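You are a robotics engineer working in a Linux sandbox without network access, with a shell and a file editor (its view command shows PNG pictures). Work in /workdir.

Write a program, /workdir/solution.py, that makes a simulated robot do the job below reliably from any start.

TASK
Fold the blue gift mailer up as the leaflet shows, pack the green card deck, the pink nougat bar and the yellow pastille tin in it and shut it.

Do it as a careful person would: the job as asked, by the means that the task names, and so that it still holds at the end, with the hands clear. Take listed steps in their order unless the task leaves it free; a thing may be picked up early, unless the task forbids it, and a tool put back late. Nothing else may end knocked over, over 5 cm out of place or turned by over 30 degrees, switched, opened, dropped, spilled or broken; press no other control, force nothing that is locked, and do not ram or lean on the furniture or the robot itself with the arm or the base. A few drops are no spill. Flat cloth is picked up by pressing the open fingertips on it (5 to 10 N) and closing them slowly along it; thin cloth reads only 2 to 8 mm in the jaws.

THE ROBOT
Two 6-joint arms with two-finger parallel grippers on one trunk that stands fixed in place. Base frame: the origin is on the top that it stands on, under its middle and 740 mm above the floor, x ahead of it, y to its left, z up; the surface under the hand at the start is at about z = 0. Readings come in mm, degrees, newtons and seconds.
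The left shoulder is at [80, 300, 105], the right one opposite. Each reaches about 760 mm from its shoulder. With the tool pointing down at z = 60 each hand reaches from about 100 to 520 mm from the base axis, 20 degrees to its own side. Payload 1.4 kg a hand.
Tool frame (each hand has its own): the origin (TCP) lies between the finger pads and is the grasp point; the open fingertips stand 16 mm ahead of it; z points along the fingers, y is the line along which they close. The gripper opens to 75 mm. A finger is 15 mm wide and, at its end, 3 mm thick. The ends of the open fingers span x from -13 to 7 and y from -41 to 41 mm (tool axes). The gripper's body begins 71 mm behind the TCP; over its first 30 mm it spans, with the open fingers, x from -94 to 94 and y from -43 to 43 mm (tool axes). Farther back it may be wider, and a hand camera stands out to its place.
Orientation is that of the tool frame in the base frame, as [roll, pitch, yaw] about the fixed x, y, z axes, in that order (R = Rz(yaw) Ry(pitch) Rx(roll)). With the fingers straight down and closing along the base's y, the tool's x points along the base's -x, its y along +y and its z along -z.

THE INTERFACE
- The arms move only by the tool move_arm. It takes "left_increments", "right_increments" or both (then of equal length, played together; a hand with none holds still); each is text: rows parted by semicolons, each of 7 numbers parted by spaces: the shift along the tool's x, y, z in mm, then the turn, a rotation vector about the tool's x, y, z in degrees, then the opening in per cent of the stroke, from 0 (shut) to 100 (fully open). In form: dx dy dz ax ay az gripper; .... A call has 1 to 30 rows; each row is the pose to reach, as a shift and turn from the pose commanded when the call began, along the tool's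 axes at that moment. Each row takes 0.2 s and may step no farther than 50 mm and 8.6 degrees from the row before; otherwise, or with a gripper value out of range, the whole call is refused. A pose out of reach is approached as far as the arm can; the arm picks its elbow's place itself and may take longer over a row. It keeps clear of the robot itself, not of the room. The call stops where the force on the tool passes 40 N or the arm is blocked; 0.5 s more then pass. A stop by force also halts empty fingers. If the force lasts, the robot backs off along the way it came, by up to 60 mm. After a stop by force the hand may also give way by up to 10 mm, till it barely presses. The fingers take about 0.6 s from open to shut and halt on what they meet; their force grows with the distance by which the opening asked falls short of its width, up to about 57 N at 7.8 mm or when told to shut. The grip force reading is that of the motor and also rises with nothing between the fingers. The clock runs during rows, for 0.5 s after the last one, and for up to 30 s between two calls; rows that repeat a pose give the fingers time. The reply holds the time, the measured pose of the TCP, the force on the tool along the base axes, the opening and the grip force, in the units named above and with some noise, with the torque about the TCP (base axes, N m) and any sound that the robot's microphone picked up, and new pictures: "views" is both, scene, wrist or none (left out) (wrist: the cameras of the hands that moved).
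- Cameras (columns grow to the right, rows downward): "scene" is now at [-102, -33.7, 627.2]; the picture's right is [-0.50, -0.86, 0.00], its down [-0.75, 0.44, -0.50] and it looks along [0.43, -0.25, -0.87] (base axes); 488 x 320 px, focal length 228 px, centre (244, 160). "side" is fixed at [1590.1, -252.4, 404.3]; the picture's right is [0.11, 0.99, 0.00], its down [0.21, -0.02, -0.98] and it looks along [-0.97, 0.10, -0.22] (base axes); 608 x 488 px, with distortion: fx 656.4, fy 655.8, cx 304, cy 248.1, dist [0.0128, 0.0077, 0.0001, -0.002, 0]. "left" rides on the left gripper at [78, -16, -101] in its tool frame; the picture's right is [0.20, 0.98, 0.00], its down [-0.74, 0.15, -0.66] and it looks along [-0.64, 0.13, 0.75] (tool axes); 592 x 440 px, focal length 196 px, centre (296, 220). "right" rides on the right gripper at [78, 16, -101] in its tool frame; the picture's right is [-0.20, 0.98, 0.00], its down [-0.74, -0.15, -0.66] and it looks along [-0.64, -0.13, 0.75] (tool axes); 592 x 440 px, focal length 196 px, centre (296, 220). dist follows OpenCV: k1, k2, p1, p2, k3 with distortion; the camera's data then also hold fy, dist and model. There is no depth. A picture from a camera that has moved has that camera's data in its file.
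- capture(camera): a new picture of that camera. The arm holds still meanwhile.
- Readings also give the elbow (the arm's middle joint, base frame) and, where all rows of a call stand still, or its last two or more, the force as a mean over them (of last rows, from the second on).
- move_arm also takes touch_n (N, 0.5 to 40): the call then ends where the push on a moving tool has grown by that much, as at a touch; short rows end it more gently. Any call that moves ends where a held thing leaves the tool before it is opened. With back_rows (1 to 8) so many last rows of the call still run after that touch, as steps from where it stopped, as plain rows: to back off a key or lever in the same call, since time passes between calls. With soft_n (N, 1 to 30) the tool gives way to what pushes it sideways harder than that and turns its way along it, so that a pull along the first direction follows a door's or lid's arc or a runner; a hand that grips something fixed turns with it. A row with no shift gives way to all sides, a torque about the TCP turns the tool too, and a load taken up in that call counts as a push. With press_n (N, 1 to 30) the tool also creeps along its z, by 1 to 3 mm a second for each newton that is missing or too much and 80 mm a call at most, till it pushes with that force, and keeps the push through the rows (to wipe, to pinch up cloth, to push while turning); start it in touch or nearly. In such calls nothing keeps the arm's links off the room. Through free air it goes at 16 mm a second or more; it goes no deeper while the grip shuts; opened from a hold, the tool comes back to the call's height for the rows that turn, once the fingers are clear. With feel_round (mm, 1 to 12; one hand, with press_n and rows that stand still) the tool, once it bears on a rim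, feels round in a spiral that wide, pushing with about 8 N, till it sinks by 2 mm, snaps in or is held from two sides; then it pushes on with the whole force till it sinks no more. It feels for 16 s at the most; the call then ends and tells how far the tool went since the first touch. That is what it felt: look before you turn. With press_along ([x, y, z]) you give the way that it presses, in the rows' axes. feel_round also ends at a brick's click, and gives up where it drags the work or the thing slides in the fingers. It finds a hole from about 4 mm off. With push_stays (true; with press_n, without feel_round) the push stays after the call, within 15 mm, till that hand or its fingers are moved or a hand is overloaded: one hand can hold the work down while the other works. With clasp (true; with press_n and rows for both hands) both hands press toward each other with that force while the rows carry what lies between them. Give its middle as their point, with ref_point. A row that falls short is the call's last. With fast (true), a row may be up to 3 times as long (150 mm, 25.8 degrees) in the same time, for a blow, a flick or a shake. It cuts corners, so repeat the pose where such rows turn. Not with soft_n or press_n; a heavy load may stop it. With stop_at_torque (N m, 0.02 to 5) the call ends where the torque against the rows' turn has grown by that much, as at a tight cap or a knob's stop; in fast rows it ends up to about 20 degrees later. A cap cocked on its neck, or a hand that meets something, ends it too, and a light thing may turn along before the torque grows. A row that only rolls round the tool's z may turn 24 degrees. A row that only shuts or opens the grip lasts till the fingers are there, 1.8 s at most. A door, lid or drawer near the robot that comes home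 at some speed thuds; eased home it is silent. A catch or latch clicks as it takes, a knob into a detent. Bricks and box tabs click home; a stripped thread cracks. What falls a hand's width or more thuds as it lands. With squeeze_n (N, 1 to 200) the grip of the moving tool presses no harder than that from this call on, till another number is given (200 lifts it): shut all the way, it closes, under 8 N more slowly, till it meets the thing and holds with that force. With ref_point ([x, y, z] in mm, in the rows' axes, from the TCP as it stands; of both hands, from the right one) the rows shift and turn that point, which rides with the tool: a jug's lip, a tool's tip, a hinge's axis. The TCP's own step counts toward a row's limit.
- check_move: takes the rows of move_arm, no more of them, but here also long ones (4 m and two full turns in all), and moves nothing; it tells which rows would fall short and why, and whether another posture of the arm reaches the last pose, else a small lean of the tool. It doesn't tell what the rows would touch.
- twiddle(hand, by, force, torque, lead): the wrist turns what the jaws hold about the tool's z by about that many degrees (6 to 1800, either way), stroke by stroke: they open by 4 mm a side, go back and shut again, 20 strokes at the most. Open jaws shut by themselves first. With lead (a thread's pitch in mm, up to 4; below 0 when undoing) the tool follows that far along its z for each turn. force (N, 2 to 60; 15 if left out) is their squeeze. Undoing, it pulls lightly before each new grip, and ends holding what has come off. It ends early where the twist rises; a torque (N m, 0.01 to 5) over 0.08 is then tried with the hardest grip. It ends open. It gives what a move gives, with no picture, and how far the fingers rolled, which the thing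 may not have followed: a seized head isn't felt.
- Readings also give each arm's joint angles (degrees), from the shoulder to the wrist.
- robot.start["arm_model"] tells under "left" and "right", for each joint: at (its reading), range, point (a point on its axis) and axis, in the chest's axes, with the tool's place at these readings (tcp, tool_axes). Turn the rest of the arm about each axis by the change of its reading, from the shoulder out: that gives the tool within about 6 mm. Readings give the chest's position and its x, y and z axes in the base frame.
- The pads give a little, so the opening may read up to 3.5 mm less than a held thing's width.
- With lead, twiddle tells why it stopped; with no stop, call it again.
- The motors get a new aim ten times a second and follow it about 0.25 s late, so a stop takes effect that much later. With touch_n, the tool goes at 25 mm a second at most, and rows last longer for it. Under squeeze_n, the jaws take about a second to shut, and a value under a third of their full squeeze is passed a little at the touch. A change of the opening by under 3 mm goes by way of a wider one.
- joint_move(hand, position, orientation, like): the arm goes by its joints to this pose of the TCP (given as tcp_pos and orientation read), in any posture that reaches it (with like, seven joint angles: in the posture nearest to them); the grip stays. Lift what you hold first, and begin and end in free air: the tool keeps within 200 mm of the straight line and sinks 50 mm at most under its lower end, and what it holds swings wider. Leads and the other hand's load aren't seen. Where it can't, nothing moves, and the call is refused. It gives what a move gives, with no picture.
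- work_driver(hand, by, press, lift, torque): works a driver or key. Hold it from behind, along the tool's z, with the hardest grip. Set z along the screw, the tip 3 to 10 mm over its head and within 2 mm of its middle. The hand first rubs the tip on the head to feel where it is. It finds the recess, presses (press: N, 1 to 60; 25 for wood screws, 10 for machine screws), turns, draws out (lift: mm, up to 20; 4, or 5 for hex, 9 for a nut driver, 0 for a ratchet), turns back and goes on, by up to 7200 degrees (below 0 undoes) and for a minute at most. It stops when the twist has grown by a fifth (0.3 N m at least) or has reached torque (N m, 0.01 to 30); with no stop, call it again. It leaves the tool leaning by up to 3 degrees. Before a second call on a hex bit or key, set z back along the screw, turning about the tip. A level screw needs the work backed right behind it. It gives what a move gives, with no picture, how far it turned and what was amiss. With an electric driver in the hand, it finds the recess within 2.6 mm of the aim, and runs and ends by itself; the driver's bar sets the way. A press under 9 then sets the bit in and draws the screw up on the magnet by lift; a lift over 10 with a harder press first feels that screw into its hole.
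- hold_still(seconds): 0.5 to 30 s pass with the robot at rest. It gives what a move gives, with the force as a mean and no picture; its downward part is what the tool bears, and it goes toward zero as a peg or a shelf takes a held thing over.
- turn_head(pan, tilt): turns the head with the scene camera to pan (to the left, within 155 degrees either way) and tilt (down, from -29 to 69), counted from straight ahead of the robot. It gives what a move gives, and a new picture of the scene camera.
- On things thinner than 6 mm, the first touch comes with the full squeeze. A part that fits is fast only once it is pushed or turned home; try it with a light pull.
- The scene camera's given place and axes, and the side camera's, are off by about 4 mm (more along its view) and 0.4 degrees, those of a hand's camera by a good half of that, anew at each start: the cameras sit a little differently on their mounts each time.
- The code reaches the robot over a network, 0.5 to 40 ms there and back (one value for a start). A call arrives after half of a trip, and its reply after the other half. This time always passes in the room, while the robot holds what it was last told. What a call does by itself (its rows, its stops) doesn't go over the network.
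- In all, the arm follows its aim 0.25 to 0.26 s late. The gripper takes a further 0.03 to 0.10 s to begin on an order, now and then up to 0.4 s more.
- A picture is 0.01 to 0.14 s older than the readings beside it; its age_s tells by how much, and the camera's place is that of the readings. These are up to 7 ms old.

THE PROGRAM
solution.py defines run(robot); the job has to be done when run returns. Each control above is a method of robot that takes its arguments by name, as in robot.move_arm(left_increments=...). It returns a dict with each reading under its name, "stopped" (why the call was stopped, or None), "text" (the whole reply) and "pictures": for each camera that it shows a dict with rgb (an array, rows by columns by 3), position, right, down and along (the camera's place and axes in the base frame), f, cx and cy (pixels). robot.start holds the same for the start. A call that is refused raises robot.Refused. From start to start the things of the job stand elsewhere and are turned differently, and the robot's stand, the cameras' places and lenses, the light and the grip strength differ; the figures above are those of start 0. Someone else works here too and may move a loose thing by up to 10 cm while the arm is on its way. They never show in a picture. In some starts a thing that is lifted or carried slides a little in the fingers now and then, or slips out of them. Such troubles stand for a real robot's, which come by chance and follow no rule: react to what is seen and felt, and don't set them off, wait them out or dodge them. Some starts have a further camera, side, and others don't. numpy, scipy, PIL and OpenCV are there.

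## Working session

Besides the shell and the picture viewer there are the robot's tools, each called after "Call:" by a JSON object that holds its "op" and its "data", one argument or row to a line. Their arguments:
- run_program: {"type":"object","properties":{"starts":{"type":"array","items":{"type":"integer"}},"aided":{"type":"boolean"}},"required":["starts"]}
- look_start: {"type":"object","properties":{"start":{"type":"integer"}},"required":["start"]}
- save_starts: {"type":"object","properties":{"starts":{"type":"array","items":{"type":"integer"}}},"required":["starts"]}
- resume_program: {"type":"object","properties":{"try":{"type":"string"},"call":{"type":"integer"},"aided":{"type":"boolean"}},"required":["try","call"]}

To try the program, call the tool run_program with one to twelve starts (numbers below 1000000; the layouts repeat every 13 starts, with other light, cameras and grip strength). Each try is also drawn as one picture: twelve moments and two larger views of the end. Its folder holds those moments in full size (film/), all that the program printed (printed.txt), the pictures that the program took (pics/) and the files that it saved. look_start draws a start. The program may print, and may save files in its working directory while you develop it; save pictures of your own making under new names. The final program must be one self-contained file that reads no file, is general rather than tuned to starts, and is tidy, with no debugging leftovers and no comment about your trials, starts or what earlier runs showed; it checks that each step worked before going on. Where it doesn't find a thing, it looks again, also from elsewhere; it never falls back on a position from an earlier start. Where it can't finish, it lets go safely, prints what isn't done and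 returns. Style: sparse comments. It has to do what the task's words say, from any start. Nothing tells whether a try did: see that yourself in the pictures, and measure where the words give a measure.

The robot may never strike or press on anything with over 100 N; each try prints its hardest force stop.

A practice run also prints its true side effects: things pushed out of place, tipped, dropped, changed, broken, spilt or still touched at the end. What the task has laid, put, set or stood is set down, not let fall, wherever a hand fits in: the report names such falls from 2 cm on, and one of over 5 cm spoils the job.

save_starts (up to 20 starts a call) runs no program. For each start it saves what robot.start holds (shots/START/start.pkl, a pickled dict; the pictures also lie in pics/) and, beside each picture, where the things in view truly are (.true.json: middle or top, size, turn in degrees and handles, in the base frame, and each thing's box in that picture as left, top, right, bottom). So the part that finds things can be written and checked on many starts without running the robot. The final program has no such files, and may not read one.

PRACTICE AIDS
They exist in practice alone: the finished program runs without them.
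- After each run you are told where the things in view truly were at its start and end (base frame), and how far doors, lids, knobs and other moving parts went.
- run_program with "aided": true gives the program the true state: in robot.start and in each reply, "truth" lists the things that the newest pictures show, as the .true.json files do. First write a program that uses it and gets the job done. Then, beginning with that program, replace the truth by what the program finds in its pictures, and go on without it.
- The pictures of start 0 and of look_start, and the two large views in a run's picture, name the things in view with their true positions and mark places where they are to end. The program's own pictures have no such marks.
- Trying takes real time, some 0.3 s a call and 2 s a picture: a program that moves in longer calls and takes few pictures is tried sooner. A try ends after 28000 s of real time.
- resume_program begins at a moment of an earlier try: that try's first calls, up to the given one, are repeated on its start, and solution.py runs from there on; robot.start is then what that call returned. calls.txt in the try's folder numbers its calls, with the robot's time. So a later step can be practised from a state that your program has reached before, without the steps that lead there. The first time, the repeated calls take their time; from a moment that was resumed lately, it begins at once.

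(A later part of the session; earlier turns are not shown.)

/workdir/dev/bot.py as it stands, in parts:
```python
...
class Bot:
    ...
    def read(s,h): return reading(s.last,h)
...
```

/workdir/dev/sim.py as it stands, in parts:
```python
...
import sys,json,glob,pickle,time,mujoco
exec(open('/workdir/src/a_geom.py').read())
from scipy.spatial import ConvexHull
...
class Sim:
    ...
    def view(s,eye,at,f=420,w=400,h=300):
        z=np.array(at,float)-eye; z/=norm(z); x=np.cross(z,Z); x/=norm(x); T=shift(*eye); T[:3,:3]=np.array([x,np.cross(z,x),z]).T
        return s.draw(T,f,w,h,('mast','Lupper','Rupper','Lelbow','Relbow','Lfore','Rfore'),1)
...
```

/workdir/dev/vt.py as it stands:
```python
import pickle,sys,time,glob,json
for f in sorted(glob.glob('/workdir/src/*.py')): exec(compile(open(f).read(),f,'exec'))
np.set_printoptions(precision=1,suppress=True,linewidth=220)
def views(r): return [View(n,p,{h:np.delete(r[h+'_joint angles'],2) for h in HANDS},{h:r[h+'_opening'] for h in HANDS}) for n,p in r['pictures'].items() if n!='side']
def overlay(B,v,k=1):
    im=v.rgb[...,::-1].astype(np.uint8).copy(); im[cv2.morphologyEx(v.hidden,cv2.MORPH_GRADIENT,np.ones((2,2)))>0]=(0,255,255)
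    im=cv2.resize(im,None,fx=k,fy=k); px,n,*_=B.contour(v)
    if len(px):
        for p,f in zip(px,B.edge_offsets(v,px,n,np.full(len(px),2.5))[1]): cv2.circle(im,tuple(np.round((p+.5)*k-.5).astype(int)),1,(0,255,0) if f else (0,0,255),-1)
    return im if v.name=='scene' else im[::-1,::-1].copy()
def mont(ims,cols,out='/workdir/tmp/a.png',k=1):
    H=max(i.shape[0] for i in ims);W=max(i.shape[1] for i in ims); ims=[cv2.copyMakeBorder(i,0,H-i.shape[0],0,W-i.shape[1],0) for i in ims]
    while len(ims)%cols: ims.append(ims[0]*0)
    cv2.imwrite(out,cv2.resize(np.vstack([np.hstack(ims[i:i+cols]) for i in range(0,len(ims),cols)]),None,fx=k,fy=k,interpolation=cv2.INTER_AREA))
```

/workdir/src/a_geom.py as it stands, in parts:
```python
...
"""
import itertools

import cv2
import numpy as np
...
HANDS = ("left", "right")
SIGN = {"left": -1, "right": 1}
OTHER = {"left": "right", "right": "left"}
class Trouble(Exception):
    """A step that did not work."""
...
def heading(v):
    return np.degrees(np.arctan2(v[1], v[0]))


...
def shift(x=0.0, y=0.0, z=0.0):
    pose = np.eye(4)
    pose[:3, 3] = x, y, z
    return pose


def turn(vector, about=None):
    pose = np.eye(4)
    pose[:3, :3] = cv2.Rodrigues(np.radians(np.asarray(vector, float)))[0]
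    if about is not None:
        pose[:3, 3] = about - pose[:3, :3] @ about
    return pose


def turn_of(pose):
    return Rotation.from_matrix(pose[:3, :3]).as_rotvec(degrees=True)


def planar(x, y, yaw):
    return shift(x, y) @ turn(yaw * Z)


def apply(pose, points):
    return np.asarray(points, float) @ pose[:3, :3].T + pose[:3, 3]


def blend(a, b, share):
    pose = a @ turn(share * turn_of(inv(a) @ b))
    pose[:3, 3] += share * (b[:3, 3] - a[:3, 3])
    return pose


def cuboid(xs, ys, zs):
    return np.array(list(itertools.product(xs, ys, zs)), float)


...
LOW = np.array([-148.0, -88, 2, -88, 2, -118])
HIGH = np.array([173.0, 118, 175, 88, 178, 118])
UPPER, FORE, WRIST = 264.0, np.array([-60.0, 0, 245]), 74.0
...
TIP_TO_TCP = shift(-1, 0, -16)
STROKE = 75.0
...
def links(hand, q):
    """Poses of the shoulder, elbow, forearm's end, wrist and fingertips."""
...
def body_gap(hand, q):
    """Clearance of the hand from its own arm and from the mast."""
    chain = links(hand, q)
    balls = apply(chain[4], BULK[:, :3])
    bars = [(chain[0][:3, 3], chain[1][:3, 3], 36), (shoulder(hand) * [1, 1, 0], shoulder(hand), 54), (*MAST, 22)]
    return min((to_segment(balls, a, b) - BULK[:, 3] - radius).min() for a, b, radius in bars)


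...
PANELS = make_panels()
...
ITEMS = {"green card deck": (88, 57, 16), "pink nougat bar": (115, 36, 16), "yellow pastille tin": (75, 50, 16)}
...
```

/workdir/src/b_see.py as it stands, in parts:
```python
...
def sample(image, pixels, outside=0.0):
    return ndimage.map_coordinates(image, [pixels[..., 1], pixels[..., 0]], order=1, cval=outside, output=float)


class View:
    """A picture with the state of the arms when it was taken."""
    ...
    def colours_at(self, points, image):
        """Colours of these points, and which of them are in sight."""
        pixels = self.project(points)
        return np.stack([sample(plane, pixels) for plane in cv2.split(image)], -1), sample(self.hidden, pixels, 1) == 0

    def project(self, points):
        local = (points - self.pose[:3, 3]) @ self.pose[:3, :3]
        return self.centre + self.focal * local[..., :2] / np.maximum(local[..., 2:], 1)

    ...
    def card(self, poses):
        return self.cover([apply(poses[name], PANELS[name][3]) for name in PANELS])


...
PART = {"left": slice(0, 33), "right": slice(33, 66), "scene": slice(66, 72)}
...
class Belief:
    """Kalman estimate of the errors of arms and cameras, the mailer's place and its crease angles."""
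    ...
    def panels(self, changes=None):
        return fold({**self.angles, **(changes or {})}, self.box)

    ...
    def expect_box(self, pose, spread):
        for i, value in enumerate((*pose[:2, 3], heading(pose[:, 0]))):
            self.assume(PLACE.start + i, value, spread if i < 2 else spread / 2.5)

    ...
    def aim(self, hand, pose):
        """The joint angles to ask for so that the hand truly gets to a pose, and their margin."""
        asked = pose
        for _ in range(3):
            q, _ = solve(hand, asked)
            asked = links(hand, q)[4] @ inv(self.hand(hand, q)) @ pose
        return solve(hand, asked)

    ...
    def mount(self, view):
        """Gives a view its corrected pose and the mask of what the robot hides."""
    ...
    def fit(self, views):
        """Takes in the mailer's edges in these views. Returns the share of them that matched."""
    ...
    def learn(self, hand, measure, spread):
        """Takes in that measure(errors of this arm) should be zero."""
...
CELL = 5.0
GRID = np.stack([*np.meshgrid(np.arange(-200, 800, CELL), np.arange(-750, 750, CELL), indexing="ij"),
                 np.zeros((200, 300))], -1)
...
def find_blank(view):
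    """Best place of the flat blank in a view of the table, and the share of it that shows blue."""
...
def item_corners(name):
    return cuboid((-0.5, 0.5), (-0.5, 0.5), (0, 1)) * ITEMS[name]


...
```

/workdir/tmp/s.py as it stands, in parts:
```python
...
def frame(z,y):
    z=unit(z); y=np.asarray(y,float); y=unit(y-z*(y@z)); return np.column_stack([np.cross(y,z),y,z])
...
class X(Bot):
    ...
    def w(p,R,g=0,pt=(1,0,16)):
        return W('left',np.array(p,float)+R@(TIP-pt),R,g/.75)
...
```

View /workdir/tmp/a.png

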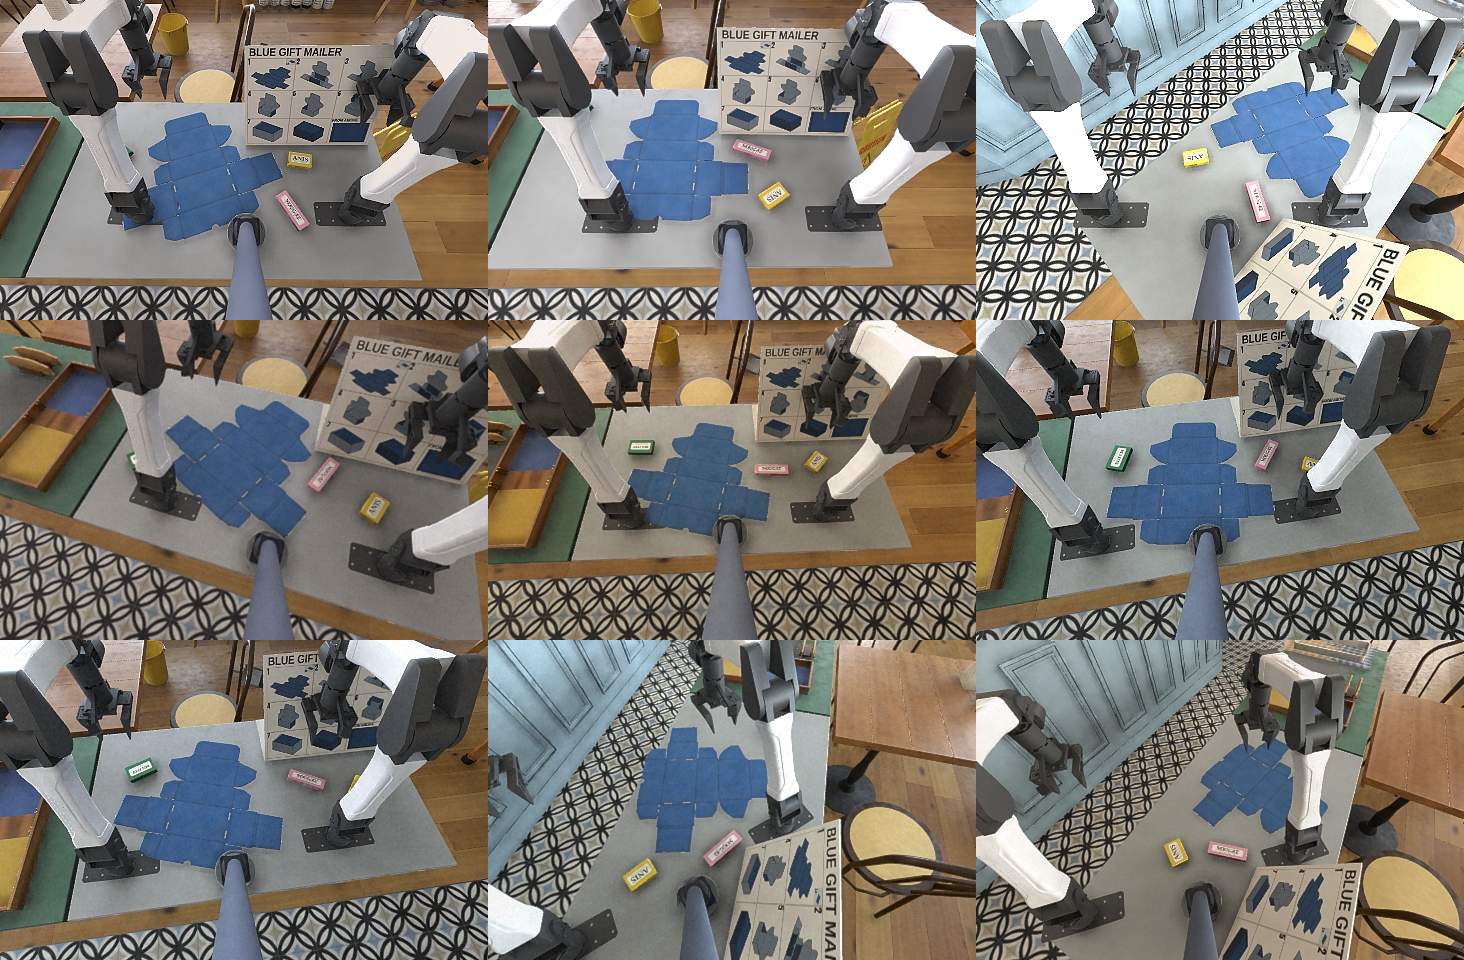

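```bash
cd /workdir && cat >> src/b_see.py <<'E'


# The leaflet's face in a frame under the middle of its lower edge, with y to its back.
LEAFLET_HALF = np.array([210.0, 160, 6])
LEAFLET_FACE = turn(55 * X) @ shift(y=LEAFLET_HALF[1])


def find_leaflet(view):
    """Pose of the leaflet's face, or None."""
    h, s, v = cv2.split(cv2.cvtColor(view.colour, cv2.COLOR_RGB2HSV))
    cream = (h > 18) & (h < 62) & (s > 0.07) & (s < 0.3) & (v > 70)
    votes = np.where(cream, 1, np.where((view.tint > 8) | (v < 70), 0, -1)) * (1.0 - view.hidden)
    spots = cuboid(np.linspace(-0.96, 0.96, 9), np.linspace(-0.96, 0.96, 7), (0,))
    rim = spots[abs(spots).max(1) > 0.9]
    weights = np.r_[np.ones(len(spots)), np.full(len(rim), -0.6)] / len(spots)
    spots = apply(LEAFLET_FACE, np.vstack([spots, 1.1 * rim]) * LEAFLET_HALF)
    place = np.array([250.0, 0, 180])
    for span, step, blur in (((400, 600, 180), (20, 20, 8), 4), ((30, 30, 9), (4, 4, 1.5), 1.5)):
        xs, ys, yaws = (np.arange(p - r, p + r, d) for p, r, d in zip(place, span, step))
        origins, smooth = cuboid(xs, ys, (0,)), cv2.GaussianBlur(votes, (0, 0), blur)
        scores = np.array([sample(smooth, view.project(origins[:, None] + apply(turn(yaw * Z), spots))) @ weights
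                           for yaw in yaws])
        i, j = np.unravel_index(scores.argmax(), scores.shape)
        place = np.r_[origins[j, :2], yaws[i]]
    return planar(*place) @ LEAFLET_FACE if scores.max() > 0.15 else None


def find_table(view):
    """Map of how far each cell lies inside the table's top."""
    colours, seen = view.colours_at(GRID, view.colour)
    grey = (np.ptp(colours, axis=2) < 0.1 * colours.max(2)) & (colours.min(2) > 60)
    top = seen & (grey | (sample(view.card(view.panels), view.project(GRID)) > 0))
    labels, _ = ndimage.label(ndimage.binary_closing(ndimage.binary_opening(top, np.ones((7, 7))), np.ones((5, 5))))
    near = norm(GRID - 150 * X, axis=2) < 200
    hull = cv2.convexHull(np.argwhere(np.isin(labels, labels[near]) & (labels > 0))[:, ::-1].astype(np.int32))
    return CELL * ndimage.distance_transform_edt(cv2.fillConvexPoly(np.zeros(labels.shape, np.uint8), hull, 1))
E
sed -i 's/def find_table(view):/def find_table(view, panels):/; s/view.card(view.panels)/view.card(panels)/' src/b_see.py
cat > tmp/t6.py <<'E'
exec(open('dev/vt.py').read())
ims=[]; R=[]
for k in (4,11,12):
    L=pickle.load(open(f'runs/012_start{k}/log.pkl','rb')); R.append([r for r in L if 'scene' in r['pictures']][2])
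for k in (0,1,2,3,5,6,7,8,9): R.append(pickle.load(open(f'shots/{k}/start.pkl','rb')))
for r in R:
    B=Belief(); v=[B.mount(v) for v in views(r) if v.name=='scene'][0]; P,sh=find_blank(v); B.expect_box(P,10); B.fit([v]); t=time.time()
    F=find_leaflet(v); T=find_table(v,B.panels()); im=v.rgb[...,::-1].astype(np.uint8).copy()
    if F is not None:
        G=F@inv(LEAFLET_FACE); print(apply(G,[0,96,0]),heading(G[:,0]),time.time()-t)
        cv2.polylines(im,[np.int32(v.project(apply(F,np.array([(-1,-1,0),(1,-1,0),(1,1,0),(-1,1,0)])*LEAFLET_HALF)))],True,(0,0,255))
    for p in v.project(GRID[(T>0)&(T<6)]): cv2.circle(im,tuple(np.int32(p)),1,(0,255,0),-1)
    ims.append(im)
mont(ims,4,k=.75)
E
rm -f tmp/a.png; python tmp/t6.py
```

```text
[ 567.1 -147.9    0. ] -11.50000000000001 0.6367659568786621
[ 508.4 -245.1   -0. ] 128.0 0.6619865894317627
[ -80.9 -350.     0. ] 75.5 0.7894287109375
[-115.8 -222.7    0. ] -41.99999999999999 0.7303669452667236
[ 481.5 -169.7    0. ] 16.0 0.7216839790344238
[575.   50.1   0. ] 33.5 0.7342605590820312
[ 473.7 -223.8    0. ] 11.0 0.7456748485565186
[  41.4 -278.9    0. ] -8.000000000000025 0.6324207782745361
[ 586.6 -182.9    0. ] 8.0 0.5653743743896484
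[ -78.4 -211.9    0. ] -46.50000000000002 0.494732141494751
[ 580.  -209.1    0. ] 14.500000000000002 0.554729700088501
```

View /workdir/tmp/a.png

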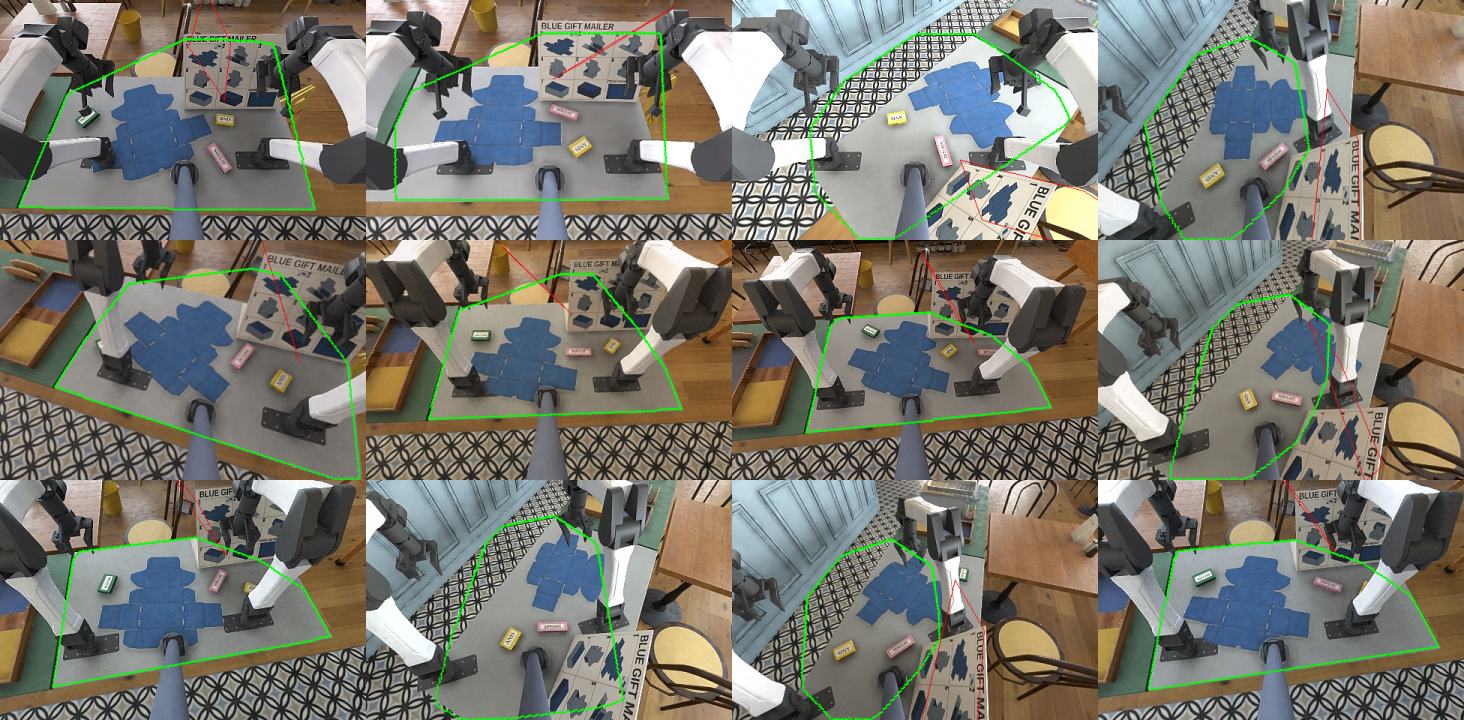

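```bash
cd /workdir && cat > tmp/t7.py <<'E'
exec(open('dev/vt.py').read())
ims=[]
for k,P in ((4,(390,-204,-89)),(11,(428,-171,-91))):
    L=pickle.load(open(f'runs/012_start{k}/log.pkl','rb')); r=[r for r in L if 'scene' in r['pictures']][2]
    B=Belief(); v=[B.mount(v) for v in views(r) if v.name=='scene'][0]
    F=planar(*P)@shift(y=-96)@LEAFLET_FACE; g=np.stack([*np.meshgrid(np.arange(-250,250,1.5),np.arange(200,-200,-1.5))],-1); g=np.dstack([g,g[...,0]*0])
    c=v.colours_at(apply(F,g),v.colour)[0].astype(np.float32); ims.append(c[...,::-1].clip(0,255).astype(np.uint8)); h,s,val=cv2.split(cv2.cvtColor(c,cv2.COLOR_RGB2HSV))
    t=(c[...,0]-c[...,2])/(c[...,0]+c[...,2]); ims.append(np.dstack([(128+t*1000).clip(0,255).astype(np.uint8)]*3)); print((t[[45,100,165,230,255]][:,[20,45,125,205,280]]*100).round())
mont(ims,4)
E
rm -f tmp/a.png; python tmp/t7.py
```

```text
[[ 46.   3.   4.   3.   5.]
 [ 60.   5.   5.   4.  -4.]
 [ -3.   5.   5.   5.  -4.]
 [ -2.   4.   6.   6. -26.]
 [ -6.  -1.  -0.   0.   0.]]
[[  8.   4.   7.   5.   5.]
 [ 31.   3.   5.   4.   3.]
 [ -3.   4.   5.   4.   6.]
 [-21.   5.   5.   5. -25.]
 [ -2.  -1.  -0.  -0.   0.]]
```

View /workdir/tmp/a.png

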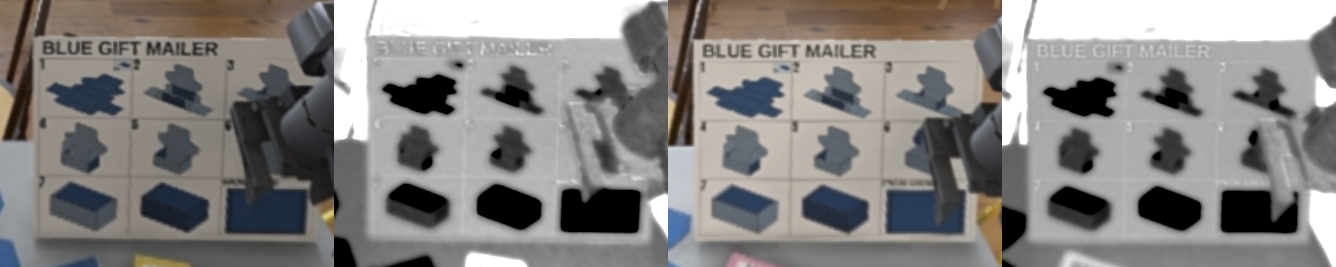

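```bash
cd /workdir && python - <<'E'
s=open('src/b_see.py').read()
s=s[:s.index("# The leaflet's face")]+'''# The leaflet's face in a frame under the middle of its lower edge, with y to its back.
LEAFLET_HALF = np.array([210.0, 152, 6])
LEAFLET_FACE = turn(55 * X) @ shift(y=LEAFLET_HALF[1])


def find_leaflet(view):
    """Pose of the leaflet's face, known by its nine bluish drawings on cream paper, or None."""
    warmth = -view.tint / (view.colour[..., 0] + view.colour[..., 2] + 1)
    paper, ink = (warmth > 0.02) & (warmth < 0.11) & (view.colour[..., 0] > 80), warmth < -0.04
    drawings = cuboid((-134, 0, 134), (-104, -14, 70), (0,))
    between = cuboid((-198, -67, 67, 198), (-142, -58, 26, 108), (0,))
    around = np.vstack([cuboid((-222, 222), (-120, 0, 120), (0,)), cuboid((-170, 0, 170), (-164, 164), (0,))])
    place = np.array([250.0, 0, 180])
    for span, step, blur in (((400, 600, 180), (16, 16, 6), 3), ((24, 24, 6), (3, 3, 1), 2)):
        xs, ys, yaws = (np.arange(p - r, p + r, d) for p, r, d in zip(place, span, step))
        origins = cuboid(xs, ys, (0,))[:, None]

        def share(mask, spots):
            mask = cv2.GaussianBlur(np.float32(mask > view.hidden), (0, 0), blur)
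            return np.array([sample(mask, view.project(origins + apply(turn(yaw * Z) @ LEAFLET_FACE, spots))).mean(1)
                             for yaw in yaws])

        scores = share(ink, drawings) * (share(paper, between) - 0.7 * share(paper, around))
        i, j = np.unravel_index(scores.argmax(), scores.shape)
        place = np.r_[origins[j, 0, :2], yaws[i]]
    print(scores.max())
    return planar(*place) @ LEAFLET_FACE if scores.max() > 0.1 else None


def find_table(view, panels):
    """Map of how far each cell lies inside the table's plain grey top."""
    colours, seen = view.colours_at(GRID, view.colour)
    light = np.log(colours.mean(2) + 5)
    grey = (np.ptp(colours, axis=2) < 0.08 * colours.max(2)) & (ndimage.morphological_gradient(light, 3) < 0.12)
    top = ndimage.binary_opening(seen & grey, np.ones((5, 5)))
    card = sample(view.card(panels), view.project(GRID)) > 0
    labels, _ = ndimage.label(top | ndimage.binary_dilation(card, iterations=6))
    top &= np.isin(labels, labels[card | (norm(GRID, axis=2) < 150)])
    hull = cv2.convexHull(np.argwhere(top | card)[:, ::-1].astype(np.int32))
    return CELL * ndimage.distance_transform_edt(cv2.fillConvexPoly(np.zeros(labels.shape, np.uint8), hull, 1))
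'''
open('src/b_see.py','w').write(s)
E
rm -f tmp/a.png; python tmp/t6.py
```

```text
0.46227043024753955
[ 390.9 -215.     0. ] -93.00000000000003 0.4788796901702881
0.7221021008577855
[ 425.9 -171.4    0. ] -91.99999999999999 0.4788181781768799
0.2499832666158534
[ -62.5 -193.2    0. ] 137.0 0.40163373947143555
0.30413228901862477
[ -68.5 -183.2    0. ] 137.0 0.38494157791137695
0.3543939322890929
[ 468.8 -161.     0. ] -99.00000000000001 0.3938720226287842
0.24376223923379384
[ 428.9 -326.     0. ] -93.00000000000003 0.394362211227417
0.25852361581037936
[ 288.3 -178.2    0. ] 75.0 0.40424323081970215
0.1817090821660022
[  48.  -200.5    0. ] 6.000000000000001 0.4009265899658203
0.16993543463087626
[ 185.  -111.5    0. ] -41.00000000000001 0.40627598762512207
0.31038004024180754
[ -60.2 -195.5    0. ] 133.0 0.39737892150878906
0.2441789463858022
[ -47.4 -181.6    0. ] 141.0 0.3983738422393799
0.24337283346485736
[ 435.9 -349.     0. ] -93.00000000000003 0.41898202896118164
```

View /workdir/tmp/a.png

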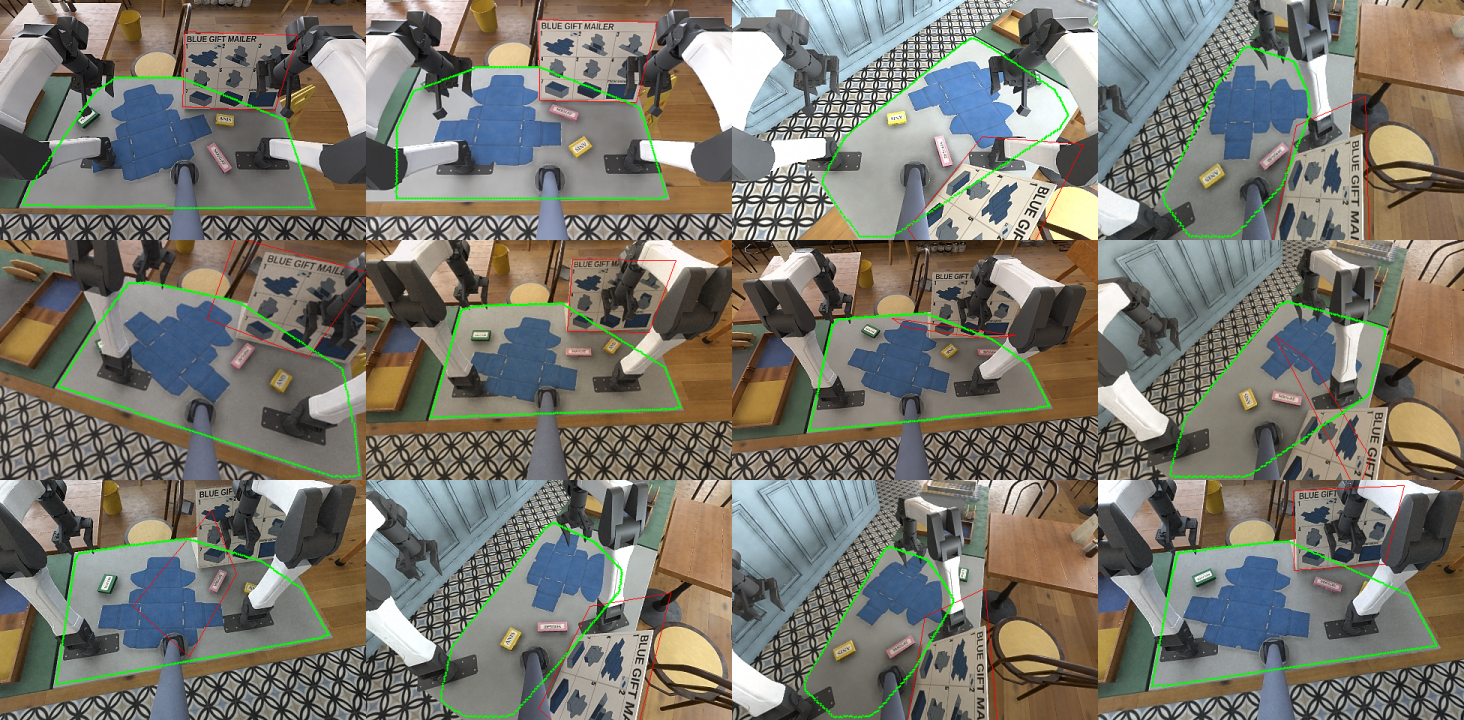

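```bash
cd /workdir && python - <<'E'
s=open('src/b_see.py').read()
s=s.replace("    print(scores.max())\n","")
s=s.replace("def find_leaflet(view):","def find_leaflet(view, panels):").replace('''    paper, ink = (warmth > 0.02) & (warmth < 0.11) & (view.colour[..., 0] > 80), warmth < -0.04
''','''    paper = (warmth > 0.02) & (warmth < 0.11) & (view.colour[..., 0] > 80)
    ink = (warmth < -0.04) > cv2.dilate(view.card(panels), np.ones((5, 5), np.uint8))
''')
open('src/b_see.py','w').write(s)
s=open('src/a_geom.py').read()
s=s.replace("import itertools\n","import itertools\nfrom collections import namedtuple\n")
open('src/a_geom.py','w').write(s)
E
cat > src/c_rig.py <<'E'


# ---------------------------------------------------------------- moving

# A goal is a pose, reached on a straight line, or six joint angles, or None to stay.
Step = namedtuple("Step", "goal opening speed wait", defaults=(None, None, 100, 0))
ROW = 0.2
REST = np.array([-25.0, -20, 112, 72, 90, 0])


def tool(tip, azimuth, lean=0.0, spin=0.0):
    """A hand whose fingers lean from straight down towards the azimuth. With no spin its camera is on top."""
    return shift(*tip) @ turn(azimuth * Z) @ turn(-lean * Y) @ turn(180 * X) @ turn(spin * Z)


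def mirrored(hand, pose):
    """The left hand's counterpart of a right hand's pose in the mailer's frame."""
    return pose if hand == "right" else np.diag([-1, 1, 1, 1]) @ pose @ np.diag([1, -1, 1, 1])


FINGER_BALLS = np.array([[0, 1, -4, 4], [-4, 2, -16, 8], [-3, 3, -31, 8], [-20, 3, -31, 8], [-5, 6, -49, 11],
                         [-22, 6, -49, 11], [-39, 6, -51, 11], [-7, 10, -69, 14], [-32, 10, -69, 14],
                         [-57, 10, -70, 14], [-81, 10, -79, 14]], float)
PALM_BALLS = np.array([[x, y, -95, 20] for x in (-79, -56, -32, -9) for y in (-26, 0, 26)]
                      + [[-45, 0, z, 35] for z in (-130, -158, -186)] + [[20, 0, -132, 15], [45, 0, -132, 15]], float)


def arm_balls(hand, q, tip, opening):
    """Spheres that fill a hand and its arm; those of the fingers come first."""
    finger = FINGER_BALLS + [0, opening / 2, 0, 0]
    balls = np.vstack([finger, finger * [1, -1, 1, 1], PALM_BALLS, [83, 16 * SIGN[hand], -127, 28]])
    chain = links(hand, q)
    arm = [apply(chain[3], [(0, 0, -WRIST), (20, 0, -35)]),
           apply(chain[1], [(-60, 0, z) for z in range(0, 250, 50)]),
           apply(chain[0], [(0, 0, z) for z in range(0, 270, 53)])]
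    return np.vstack([np.c_[apply(tip, balls[:, :3]), balls[:, 3]], np.c_[np.vstack(arm), np.full(13, 38)]])


def slab(pose, corners):
    low, high = corners.min(0), corners.max(0)
    return pose @ shift(*(low + high) / 2), (high - low) / 2


class Rig:
    """The robot with what it believes about itself and the things round it."""

    def __init__(self, robot):
        self.robot, self.reply, self.belief = robot, dict(robot.start), Belief()
        self.asked = {hand: self.joints(hand) for hand in HANDS}
        self.openings = {hand: self.width(hand) for hand in HANDS}
        self.adrift = set(HANDS)
        self.fixtures, self.items, self.loads = [], {}, {}
        self.table = None
        self.clicks = 0
        self.random = np.random.default_rng(0)

    def joints(self, hand):
        return np.delete(self.reply[hand + "_joint angles"], 2)

    def width(self, hand):
        return self.reply[hand + "_opening"]

    def force(self, hand):
        return np.array(self.reply[hand + "_contact_force"])

    def pose(self, hand):
        return self.belief.hand(hand, self.joints(hand))

    def goal(self, hand):
        return self.belief.hand(hand, self.asked[hand])

    def call(self, control, **arguments):
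        """Uses one of the robot's controls and returns the views that come with the reply."""
        reply = getattr(self.robot, control)(**arguments)
        self.reply = {**{key: self.reply[key] for key in self.robot.start}, **reply}
        self.clicks += "click" in reply["text"]
        state = [{hand: read(hand) for hand in HANDS} for read in (self.joints, self.width)]
        return [self.belief.mount(View(name, picture, *state))
                for name, picture in (reply.get("pictures") or {}).items() if name in PART]

    def look(self, *cameras):
        return [view for camera in cameras for view in self.call("capture", camera=camera)]

    def rows(self, plans):
        """Joint angles and openings, row by row; the hands take their n-th steps together."""
        rows = {hand: [(self.asked[hand], self.openings[hand])] for hand in plans}
        for steps in itertools.zip_longest(*plans.values(), fillvalue=Step()):
            courses, count = [], 1
            for hand, step in zip(plans, steps):
                course = self.course(hand, rows[hand][-1][0], step.goal)
                marks = [links(hand, course(share))[4] for share in np.linspace(0, 1, 7)]
                for a, b in zip(marks, marks[1:]):
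                    way = max(norm((b - a)[:3, 3]), min(5.8, step.speed / 20) * norm(turn_of(inv(a) @ b)))
                    count = max(count, int(np.ceil(6 * way / (step.speed * ROW))))
                courses.append(course)
            for hand, step, course in zip(plans, steps, courses):
                opening = rows[hand][-1][1]
                change = 0 if step.opening is None else step.opening - opening
                levels = max(1, abs(change) // 3.2)
                rows[hand] += [(course(i / count), opening + change * np.ceil(levels * i / count) / levels)
                               for i in range(1, count + 1)]
                rows[hand] += rows[hand][-1:] * round(max(s.wait for s in steps) / ROW)
        return rows

    def course(self, hand, q, goal):
        if goal is None or goal.ndim == 1:
            return lambda share: q if goal is None else q + share * (goal - q)
        start = self.belief.hand(hand, q)

        def straight(share):
            joints, margin = self.belief.aim(hand, blend(start, goal, share))
            if margin < 0:
                raise Trouble(f"the {hand} hand cannot reach its place")
            return joints
        return straight

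    def move(self, plans, **options):
        """Plays lists of steps by hand. Returns whether a touch that was asked for ended them."""
        rows = self.rows(plans)
        for first in range(1, min(map(len, rows.values())), 30):
            texts = {}
            for hand in plans:
                back, lines = inv(links(hand, self.asked[hand])[4] @ TIP_TO_TCP), []
                for self.asked[hand], self.openings[hand] in rows[hand][first:first + 30]:
                    change = back @ links(hand, self.asked[hand])[4] @ TIP_TO_TCP
                    grip = np.clip(100 * self.openings[hand] / STROKE, 0, 100)
                    lines.append(" ".join(f"{value:.3f}" for value in (*change[:3, 3], *turn_of(change), grip)))
                texts[hand + "_increments"] = "; ".join(lines)
            self.call("move_arm", **texts, **options)
            if self.reply["stopped"] or any("out of reach" in key for key in self.reply):
                self.asked.update({hand: self.joints(hand) for hand in plans})
                self.adrift.update(plans)
                if self.reply["stopped"] and "touch_n" in options:
                    return True
                raise Trouble(f"a move ended early: {self.reply['stopped'] or 'out of reach'}")
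        return False

    def go(self, hand, *steps, **options):
        return self.move({hand: steps}, **options)

    def anchor(self, hand):
        """Makes the robot's commanded pose known again after a stop."""
        if hand in self.adrift:
            tcp = links(hand, self.asked[hand])[4] @ TIP_TO_TCP
            angles = Rotation.from_matrix(tcp[:3, :3]).as_euler("xyz", degrees=True)
            self.call("joint_move", hand=hand, position=tcp[:3, 3].tolist(), orientation=angles.tolist())
            self.adrift.remove(hand)

    def obstacles(self, panels=None, skip=()):
        panels = self.belief.panels() if panels is None else panels
        return (self.fixtures + [slab(panels[name], PANELS[name][3]) for name in panels if name not in skip]
                + [slab(pose, item_corners(name)) for name, pose in self.items.items() if name not in skip])

    def room(self, hand, opening, obstacles=None, other_q=None, floor=0.0):
        """A function that tells how clear of everything an arm is at given joint angles."""
        other = OTHER[hand]
        other_q = self.asked[other] if other_q is None else other_q
        theirs = arm_balls(other, other_q, self.belief.hand(other, other_q), self.openings[other])
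        slabs = [(shift(z=floor - 500), [2000, 2000, 500])] + (self.obstacles() if obstacles is None else obstacles)
        backs, halves = inv([pose for pose, _ in slabs]), np.array([half for _, half in slabs])

        def clearance(q):
            tip = self.belief.hand(hand, q)
            balls = arm_balls(hand, q, tip, opening)
            if hand in self.loads:
                load = cuboid((-0.4, 0, 0.4), (-0.35, 0.35), (0,)) * ITEMS[self.loads[hand]]
                balls = np.vstack([balls, np.c_[apply(tip, load), np.full(len(load), 16)]])
            local = balls[:, :3] @ backs[:, :3, :3].transpose(0, 2, 1) + backs[:, None, :3, 3]
            gaps = np.vstack([norm(np.maximum(abs(local) - halves[:, None], 0), axis=2),
                              norm(balls[:, :3] - theirs[:, None, :3], axis=2) - theirs[:, 3:]])
            return min((gaps - balls[:, 3]).min(), 2 * body_gap(hand, q) + 4)
        return clearance

    def route(self, hand, end, clearance):
        """Joint angles to pass through on a clear way to the end."""
        start = self.asked[hand]
        needs = [(q, clearance(q) - 3) for q in (start, end)]

        def free(q):
            return clearance(q) > min(14, *(need + abs(q - near).max() / 4 for near, need in needs))

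        def open_way(a, b):
            shares = np.linspace(0, 1, 3 + int((abs(b - a) * [2, 2, 2, 1.3, 1, 0.7]).max() / 4))[1:-1]
            return all(free(a + share * (b - a)) for share in self.random.permutation(shares))

        if open_way(start, end):
            return [end]
        trees = [[[start]], [[end]]]
        for attempt in range(1500):
            spread = min(1.5, 0.3 + attempt / 100) * np.array([20, 18, 18, 22, 22, 25])
            via = start + self.random.uniform() * (end - start) + self.random.normal([0, -0.7, 0, 0, 0, 0]) * spread
            via = np.clip(via, np.maximum(LOW + 4, [-70, -30, 40, -90, 0, -120]), HIGH - 4)
            if not free(via):
                continue
            joined = [next((way + [via] for way in sorted(tree, key=lambda w: norm(w[-1] - via) + 30 * len(w))[:3]
                            if open_way(way[-1], via)), None) for tree in trees]
            if all(joined):
                return joined[0][1:] + joined[1][-2::-1]
            for tree, way in zip(trees, joined):
                tree += [way] if way else []
        raise Trouble(f"the {hand} hand finds no clear way")

    def travel(self, hand, goal, opening=None):
        """Goes through free air to a pose or to joint angles."""
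        end, margin = (goal, 1) if goal.ndim == 1 else self.belief.aim(hand, goal)
        if margin < 0:
            raise Trouble(f"the {hand} hand cannot reach its place")
        opening = self.openings[hand] if opening is None else opening
        way = self.route(hand, end, self.room(hand, self.width(hand) if hand in self.loads else opening))
        self.go(hand, Step(opening=opening), *[Step(q, speed=220) for q in way])
        self.anchor(hand)

    def ease(self, hand, poses, clearance=None):
        """The least of the joint margins and clearances at these poses."""
        least = np.inf
        for pose in poses:
            q, margin = self.belief.aim(hand, pose)
            least = min(least, 2 * margin, clearance(q) if clearance and margin > 0 else 2 * body_gap(hand, q) + 4)
            if least < -10:
                break
        return least

    def best(self, options, score, enough=10):
        """The first option that scores enough, or else the one that scores most."""
        scored = []
        for option in options:
            scored.append((score(option), option))
            if scored[-1][0] >= enough:
                break
        return max(scored, key=lambda pair: pair[0])

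    def press(self, hand, pose, level, force):
        """Lowers the fingertips from just above a pose onto a surface till they push with about that force."""
        idle = self.force(hand)[2]
        for depth in range(4, 24, 3):
            self.go(hand, Step(shift(z=-depth) @ pose, speed=40))
            if self.force(hand)[2] - idle > 6 and (self.pose(hand) - self.goal(hand))[2, 3] > 2:
                break
        else:
            raise Trouble(f"the {hand} hand feels nothing under it")
        q, tips = self.joints(hand), cuboid((-5, 5), np.array([-1, 1]) * (self.width(hand) / 2 + 1.5), (0,))
        self.belief.learn(hand, lambda e: apply(self.belief.hand(hand, q, e), tips)[:, 2].min() - level, 0.6)
        self.go(hand, Step(shift(z=-force / 2.5) @ pose, speed=40))
E
```

```text
(no output)
```

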